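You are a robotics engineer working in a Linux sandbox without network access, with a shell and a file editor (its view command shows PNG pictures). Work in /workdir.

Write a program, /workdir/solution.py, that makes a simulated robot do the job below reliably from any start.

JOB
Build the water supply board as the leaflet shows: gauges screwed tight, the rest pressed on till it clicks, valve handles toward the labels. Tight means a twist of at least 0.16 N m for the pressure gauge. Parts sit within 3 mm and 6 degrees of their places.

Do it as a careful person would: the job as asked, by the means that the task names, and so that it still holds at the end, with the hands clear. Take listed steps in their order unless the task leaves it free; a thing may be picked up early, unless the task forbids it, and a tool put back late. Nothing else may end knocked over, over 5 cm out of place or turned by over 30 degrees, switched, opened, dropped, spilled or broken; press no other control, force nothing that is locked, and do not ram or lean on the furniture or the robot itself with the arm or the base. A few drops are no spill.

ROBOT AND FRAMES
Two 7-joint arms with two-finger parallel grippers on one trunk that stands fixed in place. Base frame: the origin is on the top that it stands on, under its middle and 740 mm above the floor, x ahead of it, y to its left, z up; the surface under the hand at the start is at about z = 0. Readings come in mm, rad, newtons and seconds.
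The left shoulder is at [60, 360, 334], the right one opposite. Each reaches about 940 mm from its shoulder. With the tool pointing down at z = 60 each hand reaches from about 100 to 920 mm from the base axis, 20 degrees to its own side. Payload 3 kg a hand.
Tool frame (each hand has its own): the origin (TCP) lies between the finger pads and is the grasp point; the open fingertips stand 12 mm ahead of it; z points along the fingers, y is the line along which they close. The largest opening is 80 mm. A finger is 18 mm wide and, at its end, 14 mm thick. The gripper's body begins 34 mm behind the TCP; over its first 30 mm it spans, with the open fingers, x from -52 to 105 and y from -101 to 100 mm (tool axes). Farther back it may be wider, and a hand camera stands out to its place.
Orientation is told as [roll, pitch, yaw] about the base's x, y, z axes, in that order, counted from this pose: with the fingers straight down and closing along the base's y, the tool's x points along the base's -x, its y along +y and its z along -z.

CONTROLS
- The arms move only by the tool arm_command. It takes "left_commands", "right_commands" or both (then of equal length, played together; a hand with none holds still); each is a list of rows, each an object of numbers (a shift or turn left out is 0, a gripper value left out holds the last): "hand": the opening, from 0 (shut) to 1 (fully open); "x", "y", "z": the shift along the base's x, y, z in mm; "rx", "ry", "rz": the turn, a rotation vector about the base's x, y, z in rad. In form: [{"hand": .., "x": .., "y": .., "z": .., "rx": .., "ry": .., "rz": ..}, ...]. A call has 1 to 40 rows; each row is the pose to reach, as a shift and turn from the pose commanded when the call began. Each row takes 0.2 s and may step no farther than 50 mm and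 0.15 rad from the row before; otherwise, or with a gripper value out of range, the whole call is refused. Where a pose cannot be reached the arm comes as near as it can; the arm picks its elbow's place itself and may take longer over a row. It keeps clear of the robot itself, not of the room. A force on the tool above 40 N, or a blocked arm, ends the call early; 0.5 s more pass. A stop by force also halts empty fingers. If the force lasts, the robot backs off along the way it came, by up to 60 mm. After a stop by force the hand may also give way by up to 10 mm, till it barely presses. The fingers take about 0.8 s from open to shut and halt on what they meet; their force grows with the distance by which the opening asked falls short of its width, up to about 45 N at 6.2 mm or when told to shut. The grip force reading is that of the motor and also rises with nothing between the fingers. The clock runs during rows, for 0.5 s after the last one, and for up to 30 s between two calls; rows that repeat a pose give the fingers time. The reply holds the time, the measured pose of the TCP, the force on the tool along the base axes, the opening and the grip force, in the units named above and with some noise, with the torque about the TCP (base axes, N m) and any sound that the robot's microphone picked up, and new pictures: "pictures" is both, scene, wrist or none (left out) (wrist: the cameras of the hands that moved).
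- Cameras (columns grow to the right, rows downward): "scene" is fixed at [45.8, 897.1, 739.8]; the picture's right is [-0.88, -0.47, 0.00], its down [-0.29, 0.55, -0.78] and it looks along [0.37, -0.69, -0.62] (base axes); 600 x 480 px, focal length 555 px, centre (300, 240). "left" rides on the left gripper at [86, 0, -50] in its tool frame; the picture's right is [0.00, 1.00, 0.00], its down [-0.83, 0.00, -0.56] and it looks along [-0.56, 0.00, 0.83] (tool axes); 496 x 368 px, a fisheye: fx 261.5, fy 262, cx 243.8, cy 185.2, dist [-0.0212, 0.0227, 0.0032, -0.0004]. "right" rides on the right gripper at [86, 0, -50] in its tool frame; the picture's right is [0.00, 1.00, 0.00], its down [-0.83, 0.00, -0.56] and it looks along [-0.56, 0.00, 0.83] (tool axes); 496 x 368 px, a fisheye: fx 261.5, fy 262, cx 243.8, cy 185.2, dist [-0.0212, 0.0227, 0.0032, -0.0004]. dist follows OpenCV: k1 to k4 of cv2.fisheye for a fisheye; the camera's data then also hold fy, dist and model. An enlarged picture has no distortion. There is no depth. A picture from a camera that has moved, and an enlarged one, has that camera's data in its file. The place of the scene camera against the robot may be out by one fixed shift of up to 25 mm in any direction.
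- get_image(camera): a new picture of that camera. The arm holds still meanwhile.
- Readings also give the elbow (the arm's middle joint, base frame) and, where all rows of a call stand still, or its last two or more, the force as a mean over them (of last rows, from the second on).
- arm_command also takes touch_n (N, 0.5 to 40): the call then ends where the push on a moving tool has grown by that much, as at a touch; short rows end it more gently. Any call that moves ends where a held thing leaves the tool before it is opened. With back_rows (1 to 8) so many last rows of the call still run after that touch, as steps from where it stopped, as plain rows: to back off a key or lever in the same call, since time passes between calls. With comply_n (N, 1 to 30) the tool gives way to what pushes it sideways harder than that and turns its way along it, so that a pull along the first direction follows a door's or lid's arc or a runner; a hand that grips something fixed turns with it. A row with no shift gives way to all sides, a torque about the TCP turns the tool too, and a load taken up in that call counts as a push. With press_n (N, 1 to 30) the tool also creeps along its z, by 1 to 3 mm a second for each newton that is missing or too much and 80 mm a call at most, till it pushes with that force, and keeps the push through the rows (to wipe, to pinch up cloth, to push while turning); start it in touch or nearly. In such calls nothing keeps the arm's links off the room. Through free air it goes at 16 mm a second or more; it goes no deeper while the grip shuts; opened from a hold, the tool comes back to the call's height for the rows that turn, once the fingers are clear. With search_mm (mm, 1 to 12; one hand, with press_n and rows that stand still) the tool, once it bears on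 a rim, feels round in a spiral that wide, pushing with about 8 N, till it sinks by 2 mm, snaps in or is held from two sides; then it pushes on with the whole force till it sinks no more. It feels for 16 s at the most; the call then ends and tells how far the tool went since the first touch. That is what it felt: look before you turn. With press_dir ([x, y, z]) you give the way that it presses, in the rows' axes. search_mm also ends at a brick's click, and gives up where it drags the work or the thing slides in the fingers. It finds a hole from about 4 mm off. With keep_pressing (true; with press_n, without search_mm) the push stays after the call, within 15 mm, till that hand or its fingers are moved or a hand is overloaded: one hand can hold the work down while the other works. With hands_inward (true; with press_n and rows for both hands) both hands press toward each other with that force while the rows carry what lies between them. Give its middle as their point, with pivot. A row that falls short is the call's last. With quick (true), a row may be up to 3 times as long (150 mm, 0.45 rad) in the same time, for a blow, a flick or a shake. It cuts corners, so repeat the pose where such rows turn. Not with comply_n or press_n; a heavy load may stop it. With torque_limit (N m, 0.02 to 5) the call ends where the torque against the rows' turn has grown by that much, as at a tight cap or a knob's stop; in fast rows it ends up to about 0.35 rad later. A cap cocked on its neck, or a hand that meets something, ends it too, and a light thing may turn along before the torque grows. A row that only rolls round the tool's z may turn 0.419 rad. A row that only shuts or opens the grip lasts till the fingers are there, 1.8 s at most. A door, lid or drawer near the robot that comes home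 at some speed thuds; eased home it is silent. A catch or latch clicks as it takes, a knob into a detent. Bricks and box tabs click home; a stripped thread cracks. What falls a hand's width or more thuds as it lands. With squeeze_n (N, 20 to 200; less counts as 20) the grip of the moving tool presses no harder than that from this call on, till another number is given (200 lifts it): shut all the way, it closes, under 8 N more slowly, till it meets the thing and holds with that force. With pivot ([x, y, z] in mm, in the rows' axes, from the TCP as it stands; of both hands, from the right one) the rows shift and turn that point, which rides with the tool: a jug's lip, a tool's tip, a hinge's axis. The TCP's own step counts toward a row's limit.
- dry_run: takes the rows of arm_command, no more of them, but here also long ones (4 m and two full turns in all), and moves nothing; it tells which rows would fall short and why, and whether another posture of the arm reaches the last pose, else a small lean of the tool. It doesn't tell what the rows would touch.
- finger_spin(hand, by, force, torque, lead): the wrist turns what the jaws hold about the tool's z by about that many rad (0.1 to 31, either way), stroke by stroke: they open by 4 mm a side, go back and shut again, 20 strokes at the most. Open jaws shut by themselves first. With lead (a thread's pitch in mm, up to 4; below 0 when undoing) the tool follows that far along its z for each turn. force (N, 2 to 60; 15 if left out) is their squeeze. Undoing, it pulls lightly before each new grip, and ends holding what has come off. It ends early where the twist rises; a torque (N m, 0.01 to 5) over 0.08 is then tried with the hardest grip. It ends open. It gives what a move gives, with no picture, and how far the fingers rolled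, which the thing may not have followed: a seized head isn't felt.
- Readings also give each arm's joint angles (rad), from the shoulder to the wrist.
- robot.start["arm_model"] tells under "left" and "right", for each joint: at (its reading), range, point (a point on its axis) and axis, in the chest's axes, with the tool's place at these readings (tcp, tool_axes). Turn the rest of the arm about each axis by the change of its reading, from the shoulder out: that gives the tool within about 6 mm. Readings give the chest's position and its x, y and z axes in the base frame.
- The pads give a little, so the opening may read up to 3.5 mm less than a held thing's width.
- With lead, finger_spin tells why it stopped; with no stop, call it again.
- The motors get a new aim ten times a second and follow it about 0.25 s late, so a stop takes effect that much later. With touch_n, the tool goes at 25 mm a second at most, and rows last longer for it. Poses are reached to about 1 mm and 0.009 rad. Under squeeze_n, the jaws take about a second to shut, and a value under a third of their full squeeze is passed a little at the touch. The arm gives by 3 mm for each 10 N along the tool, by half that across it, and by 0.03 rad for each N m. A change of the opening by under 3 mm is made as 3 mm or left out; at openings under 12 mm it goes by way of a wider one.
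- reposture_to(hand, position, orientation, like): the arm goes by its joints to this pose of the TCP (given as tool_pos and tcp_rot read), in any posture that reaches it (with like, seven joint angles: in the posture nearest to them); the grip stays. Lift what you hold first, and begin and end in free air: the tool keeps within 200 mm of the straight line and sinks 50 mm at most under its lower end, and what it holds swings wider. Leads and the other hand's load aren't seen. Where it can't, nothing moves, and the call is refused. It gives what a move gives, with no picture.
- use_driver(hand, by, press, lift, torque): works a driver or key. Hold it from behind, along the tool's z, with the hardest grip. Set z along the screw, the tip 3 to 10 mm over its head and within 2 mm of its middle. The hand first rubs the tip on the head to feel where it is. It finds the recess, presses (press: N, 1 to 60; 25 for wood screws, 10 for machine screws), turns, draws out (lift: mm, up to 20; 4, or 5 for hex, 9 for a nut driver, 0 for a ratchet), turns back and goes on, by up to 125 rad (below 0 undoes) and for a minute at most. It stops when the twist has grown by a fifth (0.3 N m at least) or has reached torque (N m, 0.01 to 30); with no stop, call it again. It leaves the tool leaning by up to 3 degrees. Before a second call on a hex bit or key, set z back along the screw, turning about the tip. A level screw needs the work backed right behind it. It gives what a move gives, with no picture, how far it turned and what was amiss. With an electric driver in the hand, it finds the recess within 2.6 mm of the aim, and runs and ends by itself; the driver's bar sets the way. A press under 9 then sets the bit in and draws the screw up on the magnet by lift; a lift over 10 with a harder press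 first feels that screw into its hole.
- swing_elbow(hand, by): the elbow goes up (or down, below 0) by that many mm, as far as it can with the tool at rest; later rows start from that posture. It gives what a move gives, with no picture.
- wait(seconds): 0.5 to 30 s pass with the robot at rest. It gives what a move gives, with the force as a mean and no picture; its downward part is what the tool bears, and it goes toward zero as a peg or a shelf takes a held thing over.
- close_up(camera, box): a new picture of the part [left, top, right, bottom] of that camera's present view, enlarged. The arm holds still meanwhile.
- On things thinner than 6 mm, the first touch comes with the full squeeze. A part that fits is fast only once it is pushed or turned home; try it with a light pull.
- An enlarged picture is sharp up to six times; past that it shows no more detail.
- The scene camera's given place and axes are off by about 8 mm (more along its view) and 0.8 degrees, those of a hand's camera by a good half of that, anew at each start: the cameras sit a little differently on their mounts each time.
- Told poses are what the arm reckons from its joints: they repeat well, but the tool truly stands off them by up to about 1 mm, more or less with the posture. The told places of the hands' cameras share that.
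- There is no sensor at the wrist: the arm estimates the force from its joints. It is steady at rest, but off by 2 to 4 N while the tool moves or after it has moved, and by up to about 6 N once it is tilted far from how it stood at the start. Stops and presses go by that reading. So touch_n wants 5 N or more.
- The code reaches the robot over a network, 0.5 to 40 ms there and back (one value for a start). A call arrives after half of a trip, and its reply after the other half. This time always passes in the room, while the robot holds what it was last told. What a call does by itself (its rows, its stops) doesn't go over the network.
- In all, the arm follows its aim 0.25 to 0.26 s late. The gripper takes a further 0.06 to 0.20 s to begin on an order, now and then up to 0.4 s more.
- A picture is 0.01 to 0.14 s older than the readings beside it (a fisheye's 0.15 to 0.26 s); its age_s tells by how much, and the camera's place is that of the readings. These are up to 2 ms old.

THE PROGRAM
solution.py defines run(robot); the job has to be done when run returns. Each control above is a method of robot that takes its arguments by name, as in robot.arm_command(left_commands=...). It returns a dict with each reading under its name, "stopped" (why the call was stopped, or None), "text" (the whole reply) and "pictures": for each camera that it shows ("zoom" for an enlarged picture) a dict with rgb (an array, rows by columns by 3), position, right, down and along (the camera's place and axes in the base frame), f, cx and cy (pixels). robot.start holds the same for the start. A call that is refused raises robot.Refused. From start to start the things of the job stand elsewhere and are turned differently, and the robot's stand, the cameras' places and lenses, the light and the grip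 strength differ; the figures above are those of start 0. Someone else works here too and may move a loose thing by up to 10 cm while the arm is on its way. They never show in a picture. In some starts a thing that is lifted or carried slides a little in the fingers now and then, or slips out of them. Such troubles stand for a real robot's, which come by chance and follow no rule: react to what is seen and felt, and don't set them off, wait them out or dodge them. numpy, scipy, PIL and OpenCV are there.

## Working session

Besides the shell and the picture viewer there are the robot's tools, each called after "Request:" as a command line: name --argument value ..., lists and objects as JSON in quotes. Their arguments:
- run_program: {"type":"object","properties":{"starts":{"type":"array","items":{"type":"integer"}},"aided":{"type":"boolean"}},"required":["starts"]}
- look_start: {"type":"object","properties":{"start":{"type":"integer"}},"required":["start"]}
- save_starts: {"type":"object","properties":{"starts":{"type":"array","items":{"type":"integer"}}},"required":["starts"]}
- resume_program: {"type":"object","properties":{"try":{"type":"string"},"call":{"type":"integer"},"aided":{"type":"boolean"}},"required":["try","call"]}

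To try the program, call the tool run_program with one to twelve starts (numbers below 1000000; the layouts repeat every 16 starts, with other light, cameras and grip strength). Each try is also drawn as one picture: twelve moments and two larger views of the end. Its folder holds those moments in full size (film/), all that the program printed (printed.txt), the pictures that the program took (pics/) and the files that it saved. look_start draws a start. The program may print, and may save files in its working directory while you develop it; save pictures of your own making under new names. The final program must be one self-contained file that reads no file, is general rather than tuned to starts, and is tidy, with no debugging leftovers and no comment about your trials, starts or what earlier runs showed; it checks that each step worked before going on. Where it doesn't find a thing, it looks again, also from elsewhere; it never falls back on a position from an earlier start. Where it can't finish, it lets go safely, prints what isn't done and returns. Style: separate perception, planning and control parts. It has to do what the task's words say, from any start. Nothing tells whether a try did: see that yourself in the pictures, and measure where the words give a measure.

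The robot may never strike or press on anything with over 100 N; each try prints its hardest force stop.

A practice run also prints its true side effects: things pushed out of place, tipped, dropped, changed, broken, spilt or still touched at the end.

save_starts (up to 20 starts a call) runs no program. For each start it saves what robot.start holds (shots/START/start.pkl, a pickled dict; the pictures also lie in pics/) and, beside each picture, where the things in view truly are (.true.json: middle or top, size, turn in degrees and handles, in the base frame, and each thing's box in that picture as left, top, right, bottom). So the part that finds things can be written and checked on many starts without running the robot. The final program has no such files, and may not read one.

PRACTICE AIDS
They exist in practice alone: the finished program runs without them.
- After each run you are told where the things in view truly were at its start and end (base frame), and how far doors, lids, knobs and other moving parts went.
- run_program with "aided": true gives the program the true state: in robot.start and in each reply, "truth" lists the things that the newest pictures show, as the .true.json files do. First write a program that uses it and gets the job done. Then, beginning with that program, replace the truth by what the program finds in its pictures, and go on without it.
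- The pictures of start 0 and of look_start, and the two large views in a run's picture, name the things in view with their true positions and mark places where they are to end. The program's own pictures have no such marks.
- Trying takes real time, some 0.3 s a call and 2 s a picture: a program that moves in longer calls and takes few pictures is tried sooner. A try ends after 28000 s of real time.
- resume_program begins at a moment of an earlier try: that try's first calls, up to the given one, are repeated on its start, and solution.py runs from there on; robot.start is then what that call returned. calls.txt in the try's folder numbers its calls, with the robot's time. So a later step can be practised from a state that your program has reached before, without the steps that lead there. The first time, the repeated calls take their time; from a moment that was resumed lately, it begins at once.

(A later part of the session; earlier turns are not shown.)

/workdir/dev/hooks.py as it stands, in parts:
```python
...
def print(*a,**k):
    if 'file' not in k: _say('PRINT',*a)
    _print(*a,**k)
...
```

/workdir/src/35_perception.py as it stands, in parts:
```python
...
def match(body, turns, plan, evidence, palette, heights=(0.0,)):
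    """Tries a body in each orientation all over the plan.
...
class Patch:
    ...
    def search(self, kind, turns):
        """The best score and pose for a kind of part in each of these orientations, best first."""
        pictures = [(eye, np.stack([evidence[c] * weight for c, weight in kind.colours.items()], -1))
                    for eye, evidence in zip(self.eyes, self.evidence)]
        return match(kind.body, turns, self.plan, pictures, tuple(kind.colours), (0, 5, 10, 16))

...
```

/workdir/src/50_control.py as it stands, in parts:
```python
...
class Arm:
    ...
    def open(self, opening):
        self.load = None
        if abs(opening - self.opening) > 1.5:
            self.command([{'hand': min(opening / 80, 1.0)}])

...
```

View /workdir/runs/026_start4/film.png

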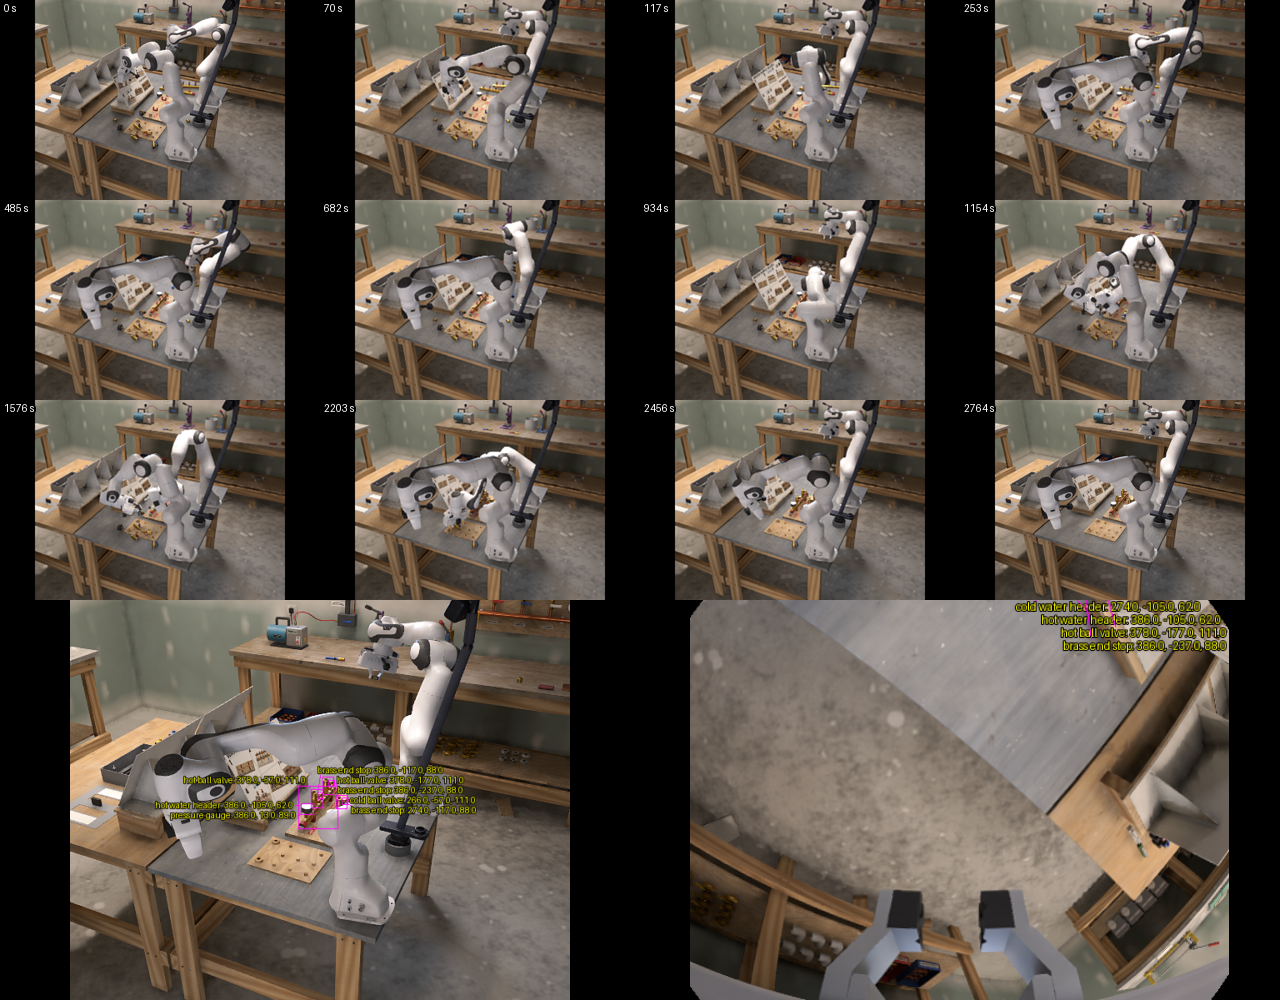

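```bash
cd /workdir/runs/026_start4; wc log.txt; sed -n 1,150p log.txt | cut -c1-230 | sed 's/stopped (\(left\|right\) hand): //; s/(the readings are from.*//'
```

```text
  715 13331 73983 log.txt
   2     0     2  get_bearings
  45    48    42  = None [ 329.7 -105.1   -0.4] -0.10
  45    48    42  survey None
 197   221   256  = None <red header [344, -418, 32] t0> <blue header [258, -562, 32] t0> <gauge [457, -267, 22] t0> <end stop [88, -1, 12] t90> <blue valve [476, 57, 20] t112> <end stop [158, 165, 13] t96> <red valve [312, 287, 2
 197   221   256  clear_board
 197   221   260  fit red header
 197   221   260   fetch red header
 197   221   261    examine <red header [344, -418, 32] t0> right
 205   262   284    = <red header [344, -419, 32] t0> err[-0.4 -0.9  0. ] tilt 0/0 c0.51
 205   262   284    pick_up
 212   277   291     [dry_run] every row is in reach: 
 214   278   293     recheck right <red header [344, -419, 32] t0> = None err[ 0.2  1.8 -0. ] tilt 0/0 #0 s0.57 d[ 0.6  2.7 -0. ] r[-0.   0.  -0.1]
 216   283   295      feel right [ 356.1 -415.1   49. ]t0 = 0.52 at [ 356.  -414.7   49.3] F[ 1.  -0.3  0.7] w28.8
 217   284   296      shut right = None at [ 355.8 -414.7   49.2] F[-1.7 -0.3  1.9] w15.7
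 217   284   296     take right red header UP w16+12 at[  0. -12.  49.] m21.8 [ 356.1 -415.1   49. ]t0 = None at [ 355.8 -414.7   49.2] F[-1.7 -0.3  1.9] w15.7
 224   296   306   [dry_run] every row is in reach: 
 225   298   308   set_on right red header
 226   298   308     check_grip right = ( True) UP w16+12 at[  0.8 -11.1  49.1] m21.8 err[ 1.8 -1.1  0. ] tilt 0/0 #1 s0.67 d[-0.8 -0.9 -0.1] r[ 0.  -0.  -0.6]
 226   298   309    sight_seat right red header = [ 387.2 -105.1   29.6]t0 off[ 1.5  0.1 -0. ] #2 s0.86 d[ 1.5 -0.1 -0. ] r[0.  0.  0.1]
 229   303   313     [arm_command] stopped: stopped in row 12 (right hand): the force on the tool changed by as much as was asked; the commanded pose now lies on the row's li
 229   303   313    feel right [ 388.  -116.1   76.7]t0 = 4.31 at [ 388.3 -116.6   81. ] F[-0.4 -1.2 -4.9] w15.7
 229   303   313   push_home right red header [ 387.2 -105.1   29.6]t0 0
 230   306   315     [arm_command] heard: snap
 230   306   315    press right 22 2 = None at [ 388.4 -116.8   79.3] F[-4.6 -8.4 19.3] w15.7
 231   306   315    ease right = None at [ 388.5 -116.8   79.3] F[ 0.1 -4.2  0.2] w15.7
 235   310   318   inspect right red header [ 387.2 -105.1   29.6]t0 = (-0.32 0.00) err[ 1.2 -0.1 -0.4] tilt 0/0 #3 s0.64 d[ 0.2 -0.1 -0.3] r[0.  0.  0.1]
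 236   312   319  fit blue header
 236   312   319   fetch blue header
 236   312   319    examine <blue header [258, -562, 32] t0> right
 246   327   333    = <blue header [258, -561, 32] t0> err[-0.8 -1.3  0. ] tilt 0/0 c0.54
 246   327   333    pick_up
 249   335   337     [refused] reposture_to it found no way there; nothing moved
 251   336   338     [refused] reposture_to it found no way there; nothing moved
 253   338   338     [refused] reposture_to it found no way there; nothing moved
 255   339   339     [refused] reposture_to it found no way there; nothing moved
 255   339   339     travel failed right [ 0.1 -0.7 -1.2  2.9 -0.9  1.1  1.2] [ 0.2 -1.  -1.3  3.  -1.2  1.1  1.3]
 258   342   341     [refused] reposture_to it found no way there; nothing moved
 261   345   342     [refused] reposture_to it found no way there; nothing moved
 263   346   343     [refused] reposture_to it found no way there; nothing moved
 265   348   344     [refused] reposture_to it found no way there; nothing moved
 265   348   344     travel failed right [ 0.2 -0.9 -1.1  2.9 -0.9  0.9 -2.1] [ 0.2 -1.  -1.2  3.  -1.1  1.  -1.9]
 271   357   350     [refused] reposture_to it found no way there; nothing moved
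 273   358   351     [refused] reposture_to it found no way there; nothing moved
 275   360   352     [refused] reposture_to it found no way there; nothing moved
 277   360   352     [refused] reposture_to it found no way there; nothing moved
 277   360   352     travel failed right [ 0.2 -0.9 -1.2  2.9 -1.   1.2  1. ] [ 0.2 -1.  -1.3  3.  -1.2  1.1  1.3]
 281   366   355     [refused] reposture_to it found no way there; nothing moved
 283   367   356     [refused] reposture_to it found no way there; nothing moved
 285   368   357     [refused] reposture_to it found no way there; nothing moved
 287   370   358     [refused] reposture_to it found no way there; nothing moved
 287   370   358     travel failed right [ 0.2 -1.  -1.1  2.8 -1.1  1.  -1.7] [ 0.2 -1.  -1.2  3.  -1.1  1.  -1.9]
 287   370   358    make_room <blue header [258, -561, 32] t0>
 287   370   358     pick_up
 290   372   360      [refused] reposture_to it found no way there; nothing moved
 292   374   361      [refused] reposture_to it found no way there; nothing moved
 294   375   361      [refused] reposture_to it found no way there; nothing moved
 296   376   362      [refused] reposture_to it found no way there; nothing moved
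 296   376   362      travel failed right [ 0.2 -0.8 -0.9  2.9 -0.8  1.  -2.6] [ 0.2 -0.9 -1.2  3.  -1.1  1.  -2.7]
 301   383   365      [dry_run] right hand would fall short: row 5 (row 5: joint 4 at its end (1 is at the shoulder); short by 21.0 mm and 0.0 rad; another posture of the arm reaches the last
 302   383   366      [refused] reposture_to it found no way there; nothing moved
 307   389   369      [refused] reposture_to it found no way there; nothing moved
 310   392   371      [refused] reposture_to it found no way there; nothing moved
 311   392   371      [refused] reposture_to it found no way there; nothing moved
 311   392   371      travel failed right [ 0.2 -1.  -1.2  2.8 -1.1  1.2 -2.9] [ 0.2 -1.  -1.3  3.  -1.2  1.1 -3.2]
 314   395   373      [refused] reposture_to it found no way there; nothing moved
 317   398   374      [refused] reposture_to it found no way there; nothing moved
 319   399   375      [refused] reposture_to it found no way there; nothing moved
 321   400   376      [refused] reposture_to it found no way there; nothing moved
 321   400   376      travel failed right [ 0.2 -1.  -1.4  2.9 -1.   1.  -0. ] [ 0.2 -1.1 -1.3  3.  -1.2  1.1 -0. ]
 327   409   381      [dry_run] every row is in reach: 
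 329   410   383      recheck right <blue header [258, -561, 32] t0> = None err[ 2.1 -0.9 -0.1] tilt 0/0 #4 s0.73 d[ 2.9  0.5 -0.1] r[-0.   0.   0.4]
 331   415   385       feel right [ 272.5 -556.9   49.4]t0 = 0.59 at [ 272.4 -557.2   48.9] F[-1.9 -0.1  1.1] w27.8
 332   416   387       shut right = None at [ 272.3 -556.8   48.8] F[-0.9  1.1  0.6] w15.7
 332   416   387      take right blue header side w16+12 at[  0.  -12.   49.5] m11.3 [ 272.5 -556.9   49.4]t0 = None at [ 272.3 -556.8   48.8] F[-0.9  1.1  0.6] w15.7
 333   419   389     put_down right
 334   419   390      check_grip right = ( True) side w16+12 at[  1.7 -12.1  49.9] m11.3 err[ 1.  -1.5 -1.1] tilt 3/0 #5 s0.88 d[-0.4 -2.1 -0.2] r[-1.6  2.3 -0.9]
 338   425   398      [refused] reposture_to it found no way there; nothing moved
 340   427   400      [refused] reposture_to it found no way there; nothing moved
 342   428   402      [refused] reposture_to it found no way there; nothing moved
 344   430   404      [refused] reposture_to it found no way there; nothing moved
 344   430   404      travel failed right [ 0.2 -0.8 -0.9  2.7 -0.8  1.1 -1.3] [ 0.2 -0.9 -1.2  2.9 -1.1  0.9 -1.4]
 346   432   406      [dry_run] every row is in reach: 
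 348   437   411       [arm_command] stopped: stopped in row 14 (right hand): the force on the tool changed by as much as was asked; the commanded pose now lies on the row's li
 348   437   411      feel right [ 266.3 -571.6   41.6]t3 6 = 24.96 at [ 266.4 -571.1   66.5] F[-0.1 -0.9  0.1] w15.4
 350   441   413    examine <blue header [275, -563, 49] t0> right
 360   454   428    = <blue header [275, -563, 32] t0> err[-0.5  0.9  0. ] tilt 0/0 c0.52
 360   454   428    pick_up
 366   467   435     [refused] reposture_to it found no way there; nothing moved
 368   469   436     [refused] reposture_to it found no way there; nothing moved
 370   470   437     [refused] reposture_to it found no way there; nothing moved
 372   472   438     [refused] reposture_to it found no way there; nothing moved
 372   472   438     travel failed right [ 0.1 -0.7 -1.2  2.8 -0.9  1.2 -2. ] [ 0.2 -0.9 -1.2  3.  -1.1  1.  -2.2]
 376   477   441     [refused] reposture_to it found no way there; nothing moved
 378   478   442     [refused] reposture_to it found no way there; nothing moved
 380   480   443     [refused] reposture_to it found no way there; nothing moved
 382   481   443     [refused] reposture_to it found no way there; nothing moved
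 382   481   443     travel failed right [ 0.1 -0.9 -1.1  2.8 -0.6  1.   0.6] [ 0.2 -0.9 -1.3  3.  -1.1  1.   0.9]
 387   489   450     [refused] reposture_to it found no way there; nothing moved
 389   490   451     [refused] reposture_to it found no way there; nothing moved
 391   491   452     [refused] reposture_to it found no way there; nothing moved
 393   492   452     [refused] reposture_to it found no way there; nothing moved
 393   492   452     travel failed right [ 0.  -0.8 -1.3  2.9 -1.1  1.1 -2. ] [ 0.2 -0.9 -1.2  3.  -1.1  1.  -2.2]
 397   497   455     [refused] reposture_to it found no way there; nothing moved
 399   498   456     [refused] reposture_to it found no way there; nothing moved
 401   500   457     [refused] reposture_to it found no way there; nothing moved
 403   501   458     [refused] reposture_to it found no way there; nothing moved
 403   501   458     travel failed right [ 0.2 -1.1 -1.4  2.9 -0.9  0.9  1.1] [ 0.2 -0.9 -1.3  3.  -1.1  1.   0.9]
 403   501   458    make_room <blue header [275, -563, 32] t0>
 403   501   458     pick_up
 409   509   464      [dry_run] every row is in reach: 
 411   511   466      recheck right <blue header [275, -563, 32] t0> = None err[-1.5 -0.4 -0. ] tilt 0/0 #6 s0.56 d[-1.  -1.2 -0. ] r[ 0.   0.  -0.4]
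 413   516   468       feel right [ 264.7 -571.4   49.5]t0 = 0.40 at [ 264.7 -571.    49.3] F[ 0.3 -0.1  1.3] w28.5
 414   518   470       shut right = None at [ 264.8 -570.9   49.4] F[0.1 0.3 1.2] w15.7
 414   518   470      take right blue header side w16+12 at[  0.  -12.   49.5] m11.3 [ 264.7 -571.4   49.5]t0 = None at [ 264.8 -570.9   49.4] F[0.1 0.3 1.2] w15.7
 415   521   473     put_down right
 416   521   474      check_grip right = ( True) side w16+12 at[  0.6 -11.   48.9] m11.3 err[-1.5 -1.3  0.4] tilt 0/0 #7 s0.64 d[-1.2 -0.1  0.6] r[ 0. -0.  0.]
 422   532   489      [dry_run] every row is in reach: 
 424   540   496       [arm_command] stopped: stopped in row 20 (right hand): the force on the tool changed by as much as was asked; the commanded pose now lies on the row's li
 424   540   496      feel right [ 276.8 -574.2   40.6]t0 6 = 9.35 at [ 277.  -574.8   49.9] F[ 0.5 -1.3 -5.8] w15.7
 426   544   499    examine <blue header [275, -564, 33] t0> right
 433   552   511    = <blue header [275, -563, 34] t6> err[-0.6 -0.5  2.4] tilt 6/0 c0.57
 433   552   511    pick_up
 438   563   517     [dry_run] every row is in reach: 
 440   565   519     recheck right <blue header [275, -563, 34] t6> = None err[ 3.3 -0.6  2.3] tilt 6/0 #8 s0.49 d[ 3.8 -0.1 -0.1] r[-0.  -0.  -0.3]
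 442   570   522      feel right [ 281.9 -575.6   51.1]t6 = 0.76 at [ 281.6 -576.1   51.5] F[-0.3  0.2  1.5] w28.5
 443   571   523      shut right = None at [ 281.5 -575.9   51.4] F[-1.4  1.4  1.6] w15.7
 443   571   523     take right blue header UP w16+12 at[  0. -12.  49.] m21.8 [ 281.9 -575.6   51.1]t6 = None at [ 281.5 -575.9   51.4] F[-1.4  1.4  1.6] w15.7
 447   576   529   [dry_run] every row is in reach: 
 448   578   530   set_on right blue header
 449   578   531     check_grip right = ( True) UP w16+12 at[  2.6 -10.5  53.6] m21.8 err[ 1.1 -0.9 -2.1] tilt 0/6 #9 s0.63 d[-2.6 -1.4 -4.6] r[ 0.  -0.   0.4]
 449   578   531    sight_seat right blue header = [ 275.8 -105.4   29.6]t0 off[ 2.1 -0.4  0. ] #10 s0.97 d[ 2.1 -0.4  0. ] r[-0.  -0.  -0.1]
 451   579   533     check_grip right = ( True) UP w16+12 at[  2.5 -10.7  53.6] m21.8 err[ 0.2 -1.9 -2.4] tilt 0/6 #11 s0.64 d[0.  0.1 0. ] r[-0. -0.  0.]
 451   579   533    sight_seat right blue header = [ 275.9 -105.4   29.6]t0 off[ 2.2 -0.4 -0. ] #12 s0.93 d[ 2.2 -0.4 -0. ] r[ 0.   0.  -0.1]
 454   584   538     [arm_command] stopped: stopped in row 11 (right hand): the force on the tool changed by as much as was asked; the commanded pose now lies on the row's li
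 454   584   538    feel right [ 278.4 -116.    81.2]t0 = 9.73 at [ 277.8 -116.7   90.9] F[-1.3 -0.4 -3.7] w15.7
 456   585   540     check_grip right = ( True) UP w16+12 at[  2.7 -10.9  53.6] m21.8 err[ 0.7 -0.9 -2.5] tilt 0/5 #13 s0.64 d[-0.2  0.3 -0. ] r[ 0. -0. -0.]
 456   585   540    sight_seat right blue header = [ 276.1 -105.    29.6]t0 off[ 2.4 -0.  -0. ] #14 s0.97 d[ 2.3 -0.  -0. ] r[-0.   0.  -0.1]
 459   590   544     [arm_command] stopped: stopped in row 11 (right hand): the force on the tool changed by as much as was asked; the commanded pose now lies on the row's li
 459   590   544    feel right [ 278.7 -115.9   81.2]t0 = 9.27 at [ 277.7 -116.8   90.4] F[-0.2 -1.  -5.1] w15.7
 461   591   546     check_grip right = ( True) UP w16+12 at[  3.1 -10.5  53. ] m21.8 err[ 0.5 -1.3 -1.1] tilt 0/5 #15 s0.64 d[-0.4 -0.4  0.6] r[ 0. -0.  0.]
 461   591   546    sight_seat right blue header = [ 275.7 -105.5   29.6]t0 off[ 2.  -0.5 -0. ] #16 s0.97 d[ 2.  -0.5 -0. ] r[-0.   0.  -0.1]
 464   596   550     [arm_command] stopped: stopped in row 10 (right hand): the force on the tool changed by as much as was asked; the commanded pose now lies on the row's li
 464   596   550    feel right [ 278.7 -116.    80.7]t0 = 13.28 at [ 278.3 -116.8   93.9] F[ 0.  -2.4 -1.7] w15.7
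 465   597   551   set_on right blue header !! the blue header would not go on
 465   597   551  PRINT Setback: the blue header would not go on.
 466   598   552  put_down right
 467   598   553   check_grip right = ( True) UP w16+12 at[  3.  -10.8  53. ] m21.8 err[ 0.6 -1.2 -1.3] tilt 0/4 #17 s0.65 d[0.1 0.3 0. ] r[ 0.  -0.   0.4]
 474   619   582   [dry_run] every row is in reach: 
 476   626   587    [arm_command] stopped: stopped in row 21 (right hand): the force on the tool changed by as much as was asked; the commanded pose now lies on the row's li
 476   626   587   feel right [ 283.9 -524.7   44.6]t0 6 = 7.42 at [ 283.8 -525.2   52. ] F[-1.1 -0.9 -4.5] w15.7
```

```bash
cd /workdir; cat > dev/lg.py <<'EOF'
import sys,re,glob
# lg.py run [from_call to_call]
d=sorted(glob.glob(f'/workdir/runs/{sys.argv[1]}*'))[-1]; a,b=(map(int,sys.argv[2:4]) if len(sys.argv)>3 else (0,10**9)); ref=0
for l in open(d+'/log.txt'):
    m=re.match(r' *(\d+) +(\d+) +(\d+)',l)
    if m and not a<=int(m[1])<=b: continue
    if 'every row is in reach' in l or 'changed by as much' in l or re.search(r'  (shut|ease) ',l) or re.search(r' take \w+ .* = None',l) and 0: continue
    if 'found no way there' in l: ref+=1; continue
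    l=re.sub(r'stopped \((left|right) hand\): |\(the readings are from.*| = None','',l.rstrip()); l=re.sub(r'\[ +','[',l); l=re.sub(r'(?<=\S) +',' ',l[16:]) if m else l
    l=l.replace('. ',' ').replace('.]',']').replace(' ]',']').replace('-0 ','0 ').replace('-0]','0]').replace('right','R').replace('left','L')
    print((f'{m[1]} {m[3]}s' if m else '')+(f' ({ref} refused)' if ref else ''),l[:int(sys.argv[4]) if len(sys.argv)>4 else 190]); ref=0
EOF
python dev/lg.py 026 477 1000
```

```text
478 589s   fit blue header
478 589s    fetch blue header
478 590s     examine <blue header [275, -518, 31] t0> R
488 604s     = <blue header [275, -515, 32] t0> err[-0.3 0.8 0] tilt 0/0 c0.45
488 604s     pick_up
497 611s (4 refused)      travel failed R [0.2 -1.2 -1.1 2.8 -1.3 1.4 -3.5] [0.4 -1.5 -1.4 3 -1.4 1.5 -3.5]
505 616s (4 refused)      travel failed R [0.4 -1.4 -1.2 2.9 -1.1 1.6 -0.6] [0.4 -1.6 -1.4 3 -1.4 1.6 -0.4]
513 623s (4 refused)      travel failed R [0.3 -1.4 -1.4 2.8 -1.2 1.7 -2.4] [0.4 -1.5 -1.4 3 -1.4 1.5 -3.5]
521 626s (4 refused)      travel failed R [0.3 -1.3 -1.3 2.9 -1.2 1.6 -1] [0.4 -1.6 -1.4 3 -1.4 1.6 -0.4]
521 626s     make_room <blue header [275, -515, 32] t0>
521 627s      pick_up
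528 634s       recheck R <blue header [275, -515, 32] t0> err[-0.6 -0.2 0] tilt 0/0 #18 s0.54 d[-0.2 -1 0] r[0 0 0.6]
530 636s        feel R [281.6 -525.9 49.5]t0 = 0.24 at [281.7 -525.7 49.6] F[-0.3 -1.4 2] w27.5
531 637s       take R blue header side w16+12 at[0 -12 49.5] m11.3 [281.6 -525.9 49.5]t0 at [281.9 -525.8 49.6] F[0.8 -1.9 2.1] w15.7
532 639s      put_down R
533 640s       check_grip R = ( True) side w16+12 at[0.1 -12.4 50.7] m11.3 err[-1.1 -0.3 -1.4] tilt 0/0 #19 s0.57 d[-0.3 0.3 -1.2] r[0 0 -0.2]
540 655s       feel R [285.4 -510.3 42.3]t0 6 = 8.09 at [285.9 -510 50.4] F[-0.7 -1.9 -3.9] w15.7
542 657s     examine <blue header [276, -517, 32] t0> R
553 671s     = <blue header [277, -516, 32] t0> err[0.1 1.1 0] tilt 0/0 c0.55
553 671s     pick_up
562 680s      recheck R <blue header [277, -516, 32] t0> err[0.5 1.7 0] tilt 0/0 #20 s0.58 d[0.3 0.6 -0.1] r[0 0 -0.4]
564 683s       feel R [287.3 -508.5 49]t0 = 0.18 at [287.2 -508.5 49.1] F[-0.3 -0.6 1.2] w28.2
565 684s      take R blue header UP w16+12 at[0 -12 49] m21.8 [287.3 -508.5 49]t0 at [286.9 -508.4 49.2] F[-1.1 -0.7 -0.3] w15.7
572 699s    set_on R blue header
573 700s      check_grip R = ( True) UP w16+12 at[-0.4 -10.9 49] m21.8 err[1.2 -1 0.1] tilt 0/0 #21 s0.63 d[0.4 -1.1 0] r[0 0 -0.1]
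573 700s     sight_seat R blue header = [275.6 -106 29.6]t0 off[1.9 -1 0] #22 s0.96 d[1.9 -1.1 0] r[0 0 -0.1]
576 704s     feel R [275.2 -116.9 76.6]t0 = 5.31 at [275 -117 81.9] F[-1.3 -1.6 -5.8] w15.7
576 704s    push_home R blue header [275.6 -106 29.6]t0 1
577 705s      [arm_command] stopped: stopped in row 2 (R hand): the force on the tool passed its limit at 40 N 
577 705s     press R 22 2 at [274.8 -117.2 81.6] F[-0.2 -0.4 -5.2] w15.7
578 706s     [arm_command] heard: snap
580 708s    inspect R blue header [275.6 -106 29.6]t0 = (0.00 -0.00) err[1.6 -1 -0.4] tilt 0/0 #23 s0.62 d[0.2 0.1 0] r[0 0 0]
581 709s   clear_board
581 713s   fit end stop on stub 2 of the red header
581 713s    fetch end stop on stub 2 of the red header
581 714s     examine <end stop [158, 165, 13] t96> R
590 727s     = <end stop [159, 167, 12] t90> err[-0.2 1.8 -0.1] tilt 90/90 c0.89
590 727s     pick_up
604 739s (4 refused)      travel failed L [0.3 -0.3 0.7 2.7 -2.4 -0.2 -3.1] [0.4 -0.4 0.7 3 -2.7 -0.2 -3.2]
611 755s (4 refused)      travel failed L [0.3 -0.4 0.6 2.9 -2.5 -0.4 -3.4] [0.4 -0.3 0.7 3 -2.7 -0.2 -3.2]
619 762s      [dry_run] L hand would fall short: row 2, 3, 4, 5, 6 (row 2: joint 3, 4 at its end (1 is at the shoulder); short by 20.0 mm and 0.017 rad; another posture of the arm
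632 771s (4 refused)      travel failed L [0.4 -0.4 0.5 2.9 -2.4 0.1 -3] [0.4 -0.3 0.7 3 -2.7 -0.2 -3.2]
640 774s (4 refused)      travel failed L [0.3 -0.5 0.6 2.8 -2.6 0 -3.1] [0.4 -0.4 0.7 3 -2.7 -0.2 -3.2]
647 776s (4 refused)      travel failed L [0.3 -0.4 0.6 2.7 -2.5 0 -3.2] [0.4 -0.3 0.7 3 -2.7 -0.2 -3.2]
647 776s     make_room <end stop [159, 167, 12] t90>
647 777s      pick_up
659 790s       recheck R <end stop [159, 167, 12] t90> err[0.5 -1.1 -0.2] tilt 90/90 #24 s0.85 d[0.8 -2.8 -0.1] r[0 0 -1.9]
661 792s        feel R [152.9 169.1 15.3]t0 = 0.24 at [153.1 169.1 15.4] F[-1 -0.5 1.2] w35.8
662 793s       take R end stop side w24+12 at[3.5 0 7] m11.3 [152.9 169.1 15.3]t0 at [153.1 168.9 15.2] F[-0.8 -0.2 0.8] w23.4
663 795s      put_down R
664 796s       check_grip R = ( True) side w24+12 at[4.3 -1 7.4] m11.3 err[0.7 -1.2 -1.2] tilt 90/90 #25 s0.77 d[-1 -0.5 -0.8] r[0 0 0]
671 811s       feel R [320.8 -417.9 7.8]t0 6 = 7.82 at [321 -417.6 15.6] F[0.6 -0.4 -1.3] w23.0
673 813s     examine <end stop [320, -426, 11] t90> L
687 828s     = <end stop [320, -426, 12] t90> err[-1.1 -1.9 -0.1] tilt 90/90 c0.51
687 828s     pick_up
694 835s      recheck L <end stop [320, -426, 12] t90> err[-1.6 -0.8 -0.1] tilt 90/90 #26 s0.27 d[0 1 0] r[0 0 -5.4]
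696 838s       feel L [321.5 -414.7 18.6]t15 = 0.42 at [321.2 -414.6 18.9] F[0.3 -1.1 1.4] w35.8
697 839s      take L end stop side w24+12 at[6.8 0 5.2] m9.3 [321.5 -414.7 18.6]t15 at [321.2 -414.6 19] F[0.1 -0.8 1.8] w23.0
698 841s     hand_over L
711 861s      check_grip L R = ( True) side w24+12 at[7.5 0 7.5] m9.3 err[1.4 0.9 -1.9] tilt 52/51 #27 s0.61 d[1.2 0.7 -2] r[0 0 0]
713 866s       feel R [408.4 207.5 172.4]t52 = 0.57 at [408.2 207.2 172.8] F[-0.2 0.5 0.3] w35.8
714 868s      take R end stop UP w24+12 at[0 0 24] m10.0 [408.4 207.5 172.4]t52 at [408.4 207.3 173.1] F[1.2 0.9 1.7] w23.4
725 894s    set_on R end stop on stub 2 of the red header
726 895s      check_grip R = ( True) UP w24+12 at[1.5 0 23.5] m10.0 err[-0.5 0.8 -1] tilt 0/1 #28 s0.98 d[-1.3 0.8 0.5] r[0 0 0]
726 895s     sight_seat R end stop on stub 2 of the red header = [383.6 -116.9 72.1]t0 off[-2.1 0.3 0] #29 s0.72 d[-2.1 0.3 0] r[0 0 0]
729 904s     feel R [384.9 -117.7 93.6]t0 = 2.24 at [386 -117.1 95.5] F[4.2 0.5 2.5] w23.4
729 904s    push_home R end stop on stub 2 of the red header [383.6 -116.9 72.1]t0 2
730 908s      [arm_command] heard: snap
730 908s     press R 22 2 at [386.6 -117.3 94.4] F[-1.5 -3.3 21.9] w23.4
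735 913s    inspect R end stop on stub 2 of the red header [383.6 -116.9 72.1]t0 = (0.22 0.00) err[-2.4 0.1 -0.4] tilt 0/0 #30 s0.94 d[0.3 -0.2 0.2] r[0 0 0]
736 914s   fit end stop on stub 4 of the red header
736 914s    fetch end stop on stub 4 of the red header
736 915s     examine <end stop [88, -1, 12] t90> L
749 933s     = <end stop [87, -1, 12] t90> err[-2.3 -1.1 -0.1] tilt 90/90 c0.54
749 933s     pick_up
760 944s      recheck L <end stop [87, -1, 12] t90> err[-1.8 0.6 -0.1] tilt 90/90 #31 s0.57 d[0.4 1.7 0] r[0 0 -0.4]
762 946s       feel L [96 -7.4 17.9]t30 = 0.54 at [95.8 -6.9 18.1] F[0.5 0 0.7] w36.2
763 947s      take L end stop side w24+12 at[6.1 0 3.5] m4.9 [96 -7.4 17.9]t30 at [95.8 -6.9 18.1] F[0.5 -0.2 0.9] w23.7
764 950s     hand_over L
774 964s      check_grip L R = ( True) side w24+12 at[6.9 -0.5 6.9] m4.9 err[0.7 0.9 -1.7] tilt 60/60 #32 s0.69 d[1.9 1.7 -2.5] r[0 0 0]
776 969s       feel R [409.3 208.2 171.6]t60 = 0.73 at [408.8 208.5 171.2] F[-0.4 -0.5 -0.5] w36.2
777 970s      take R end stop UP w24+12 at[0 0 24] m10.0 [409.3 208.2 171.6]t60 at [409.7 209.3 172] F[0.6 0.8 2] w23.7
788 989s    set_on R end stop on stub 4 of the red header
789 990s      check_grip R = ( True) UP w24+12 at[1.4 1 23.4] m10.0 err[0.1 1.8 -1] tilt 0/0 #33 s0.93 d[-1.6 0.8 0.6] r[0 0 0]
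789 990s     sight_seat R end stop on stub 4 of the red header = [384.2 -236 72.1]t0 off[-1.3 1.2 0] #34 s0.59 d[-1.3 1.2 0] r[0 0 0]
792 996s     feel R [385.8 -236.7 93.5]t0 = 10.95 at [387.4 -236.3 104.3] F[2.8 0.8 -1.6] w23.7
795 999s      check_grip R = ( True) UP w24+12 at[1.8 0.8 23.2] m10.0 err[-0.5 1.7 -1.5] tilt 0/2 #35 s0.95 d[0 0.4 0.1] r[0 0 0]
795 999s     sight_seat R end stop on stub 4 of the red header = [384 -236.1 72.1]t0 off[-1.5 1.1 0] #36 s0.58 d[-1.5 1.1 0] r[0 0 0]
798 1004s     feel R [385.6 -237.2 93.4]t0 = 21.63 at [385.4 -237.1 115] F[0.5 -0.4 -0.4] w23.7
799 1013s      [arm_command] stopped: stopped in row 5 (R hand): it sank and bears again, or is held from two sides; the commanded pose is now the measured one heard: snap R joints allow a turn about 
799 1013s     press R 12 1 search_mm=5 at [387.7 -236.5 94.6] F[-0.5 0.9 1.7] w23.7
800 1014s     feel R [387.7 -236.5 93.4]t1 = 1.23 at [387.7 -236.5 94.6] F[-1.4 0.2 3.7] w23.7
800 1014s    push_home R end stop on stub 4 of the red header [384 -236.1 72.1]t0 3
803 1017s    inspect R end stop on stub 4 of the red header [384 -236.1 72.1]t0 = (0.63 0.00) err[-2 0.9 -0.4] tilt 0/0 #37 s0.88 d[0.1 -0.1 0.6] r[0 0 0]
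804 1018s   fit end stop on stub 2 of the blue header
804 1018s    fetch end stop on stub 2 of the blue header
804 1019s     examine <end stop [623, 231, 14] t100> L
815 1036s     = <end stop [620, 230, 12] t93> err[-0.6 -0.1 0.4] tilt 93/90 c0.82
815 1036s     pick_up
824 1046s      recheck L <end stop [620, 230, 12] t93> err[-0.7 0 0.3] tilt 93/90 #38 s0.74 d[-0.2 0.1 -0.1] r[0 0 1.4]
826 1048s       feel L [622 235.6 19.4]t12 = 0.98 at [622.6 235.3 18.7] F[1 -1.2 2] w36.2
827 1049s      take L end stop side w24+12 at[6.8 0 9.2] m8.5 [622 235.6 19.4]t12 at [622.6 235.3 18.8] F[0.9 -1 2.1] w23.4
828 1051s     hand_over L
839 1067s      check_grip L R = ( True) side w24+12 at[7 0.1 13.1] m8.5 err[2 1.3 -3.1] tilt 52/49 #39 s0.59 d[2.6 1.4 -2.6] r[0 0 0]
841 1071s       feel R [410.2 208 172.1]t52 = 0.33 at [409.9 208.1 172] F[0.2 0 0.1] w35.8
842 1073s      take R end stop UP w24+12 at[0 0 24] m10.0 [410.2 208 172.1]t52 at [409.7 208 172.5] F[0.4 -0.1 2.1] w24.3
853 1094s    set_on R end stop on stub 2 of the blue header
854 1095s      check_grip R = ( True) UP w24+12 at[1.5 0.3 22.5] m10.0 err[-1.1 1.1 -1.3] tilt 0/1 #40 s0.90 d[-1.4 0.5 1.5] r[0 0 0]
854 1095s     sight_seat R end stop on stub 2 of the blue header = [271 -115.4 72.1]t0 off[-2.7 1.6 0] #41 s0.71 d[-2.7 1.6 0] r[0 0 0]
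857 1099s     feel R [272.4 -115.9 92.7]t0 = 22.37 at [273.5 -115.7 115] F[1.2 -0.7 -0.6] w24.0
858 1104s      [arm_command] stopped: stopped in row 5 (R hand): it sank and bears again, or is held from two sides; the commanded pose is now the measured one heard: snap R joints allow a turn about 
858 1104s     press R 12 1 search_mm=5 at [274.5 -116.4 93.7] F[1.5 -0.4 2.4] w24.0
859 1105s     feel R [274.5 -116.4 92.7]t0 = 1.05 at [274.5 -116.4 93.7] F[-0.6 -0.9 6.1] w24.0
859 1105s    push_home R end stop on stub 2 of the blue header [271 -115.4 72.1]t0 4
863 1108s    inspect R end stop on stub 2 of the blue header [271 -115.4 72.1]t0 = (-0.40 0.00) err[-3 1.6 -0.4] tilt 0/0 #42 s0.30 d[0.1 -0.1 -0.4] r[0 0 0]
864 1109s   fit gauge on the red header
864 1109s    fetch gauge on the red header
864 1111s     examine <gauge [457, -267, 22] t0> R
871 1126s     = <gauge [458, -266, 22] t0> err[1.2 -1.1 0.1] tilt 0/0 c0.63
871 1126s     pick_up
877 1134s      recheck R <gauge [458, -266, 22] t0> err[-1.6 0.9 0.2] tilt 0/0 #43 s0.68 d[-2.7 2 0.1] r[0 0 -1.8]
879 1137s       feel R [455.4 -264.1 35.1]t0 = 0.41 at [455.1 -264.3 35] F[-1.6 0 1] w60.2
880 1138s      take R gauge UP w48+12 at[0 0 35] m20.6 [455.4 -264.1 35.1]t0 at [455.1 -264.4 35.1] F[-1.3 0.2 1] w47.4
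884 1146s    set_on R gauge on the red header
885 1146s      check_grip R = ( True) UP w48+12 at[-2 -1.1 35.8] m20.6 err[-0.2 0.8 -0.8] tilt 0/1 #44 s0.73 d[0.1 2.3 -0.8] r[0 0 0]
885 1147s     sight_seat R gauge on the red header = [383.5 12 66.6]t0 off[-2.5 -0.8 0] #45 s0.75 d[-2.5 -0.8 0] r[0 0 0]
887 1149s      check_grip R = ( True) UP w48+12 at[-1.9 -1.2 36] m20.6 err[-0.8 0.7 -0.9] tilt 0/1 #46 s0.74 d[-0.1 0 -0.2] r[0 0 0]
887 1149s     sight_seat R gauge on the red header = [383.3 12.2 66.6]t0 off[-2.6 -0.6 0] #47 s0.75 d[-2.6 -0.6 0] r[0 0 0]
890 1153s     feel R [383.3 9.9 100.6]t0 = 10.73 at [383.3 9.2 111.3] F[-1.2 -0.7 0.6] w47.4
890 1153s    screw_in R [383.3 12.2 66.6]t0
891 1156s     press R 8 1.60 at [383.4 9.4 111.3] F[-2.3 -2.2 6.2] w47.4
896 1160s     press R 8 1.60 at [383.7 12.3 89.1] F[-0.5 -1.1 0] w0.0
897 1161s      [finger_spin] stopped: the jaws are shut, and hold nothing stops so far: 1, the hardest at 40 N | fingers rolled: 0.0 | strokes: 0 | stopped: the jaws are shut, and hold nothing
898 1162s      [finger_spin] stopped: the jaws are shut, and hold nothing stops so far: 1, the hardest at 40 N | fingers rolled: 0.0 | strokes: 0 | stopped: the jaws are shut, and hold nothing
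899 1163s      [finger_spin] stopped: the jaws are shut, and hold nothing stops so far: 1, the hardest at 40 N | fingers rolled: 0.0 | strokes: 0 | stopped: the jaws are shut, and hold nothing
900 1164s      [finger_spin] stopped: the jaws are shut, and hold nothing stops so far: 1, the hardest at 40 N | fingers rolled: 0.0 | strokes: 0 | stopped: the jaws are shut, and hold nothing
900 1164s     screw R 0.30 = False at [383.7 12.3 89.2] F[-0.6 -1.1 0] w0.0
902 1166s    inspect R gauge on the red header [383.3 12.2 66.6]t0 err[63.3 48.2 48.7] tilt 0/180 #48 s0.04 d[0 0 0.8] r[0 0 0]
902 1166s   fit gauge on the red header !! the gauge on the red header did not stay in its place
902 1166s   PRINT Setback: the gauge on the red header did not stay in its place.
903 1167s   survey [383.3 12.2 66.6]
943 1228s   <gauge [518, 312, 24] t90> <red valve [371, 359, 17] t93> <blue valve [206, 370, 15] t94> <gauge [320, -36, 40] t180> <blue valve [476, 56, 21] t114> <red valve [313, 288, 24] t94> <blue v
943 1228s   fit gauge on the red header
943 1228s    fetch gauge on the red header
943 1231s     examine <gauge [320, -36, 40] t180> L
953 1254s     = <gauge [320, -36, 40] t180> err[-0.3 -0.3 -0.3] tilt 180/180 c0.58
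953 1254s     pick_up
964 1269s      recheck R <gauge [320, -36, 40] t180> err[-2.3 0.5 -0.4] tilt 180/180 #49 s0.72 d[-2 0.8 -0.1] r[0 0 -0.8]
966 1271s       feel R [317.7 -35.5 38.1]t0 = 0.83 at [317.5 -35.2 37.4] F[-0.7 -1.2 0.8] w60.2
967 1273s      take R gauge side w48+12 at[0 0 23.5] m9.1 [317.7 -35.5 38.1]t0 at [317.4 -35.2 37.4] F[-0.6 -1 0.8] w46.7
968 1275s     hand_over R
982 1296s      check_grip R L = ( True) side w48+12 at[2.3 -1.6 22.5] m9.1 err[0.7 1.9 0.4] tilt 90/90 #50 s0.58 d[-0.2 0.9 2.8] r[0 0 0]
984 1300s       feel L [407.6 296.9 262.4]t90 = 0.71 at [407.9 296.3 262.5] F[-1 -0.3 3.7] w60.2
985 1302s      take L gauge UP w48+12 at[0 0 35] m10.0 [407.6 296.9 262.4]t90 at [407.9 296.4 262.5] F[-1 -0.4 3.8] w46.7
996 1323s    set_on L gauge on the red header
997 1324s      check_grip L = ( True) UP w48+12 at[-0.5 -0.9 36.6] m10.0 err[0.8 0.2 -0.5] tilt 0/1 #51 s0.64 d[1.1 0 -1.6] r[0 0 0]
997 1324s     sight_seat L gauge on the red header = [383.1 12.4 66.6]t0 off[-2.8 -0.4 0] #52 s0.71 d[-2.8 -0.4 0] r[0 0 0]
999 1326s      check_grip L = ( True) UP w48+12 at[-0.9 -1.1 36.9] m10.0 err[0.8 -0.4 -0.3] tilt 0/0 #53 s0.63 d[0.3 -0.2 -0.3] r[0 0 0]
999 1326s     sight_seat L gauge on the red header = [382.9 12.4 66.6]t0 off[-3 -0.4 0] #54 s0.73 d[-3 -0.4 0] r[0 0 0]
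```

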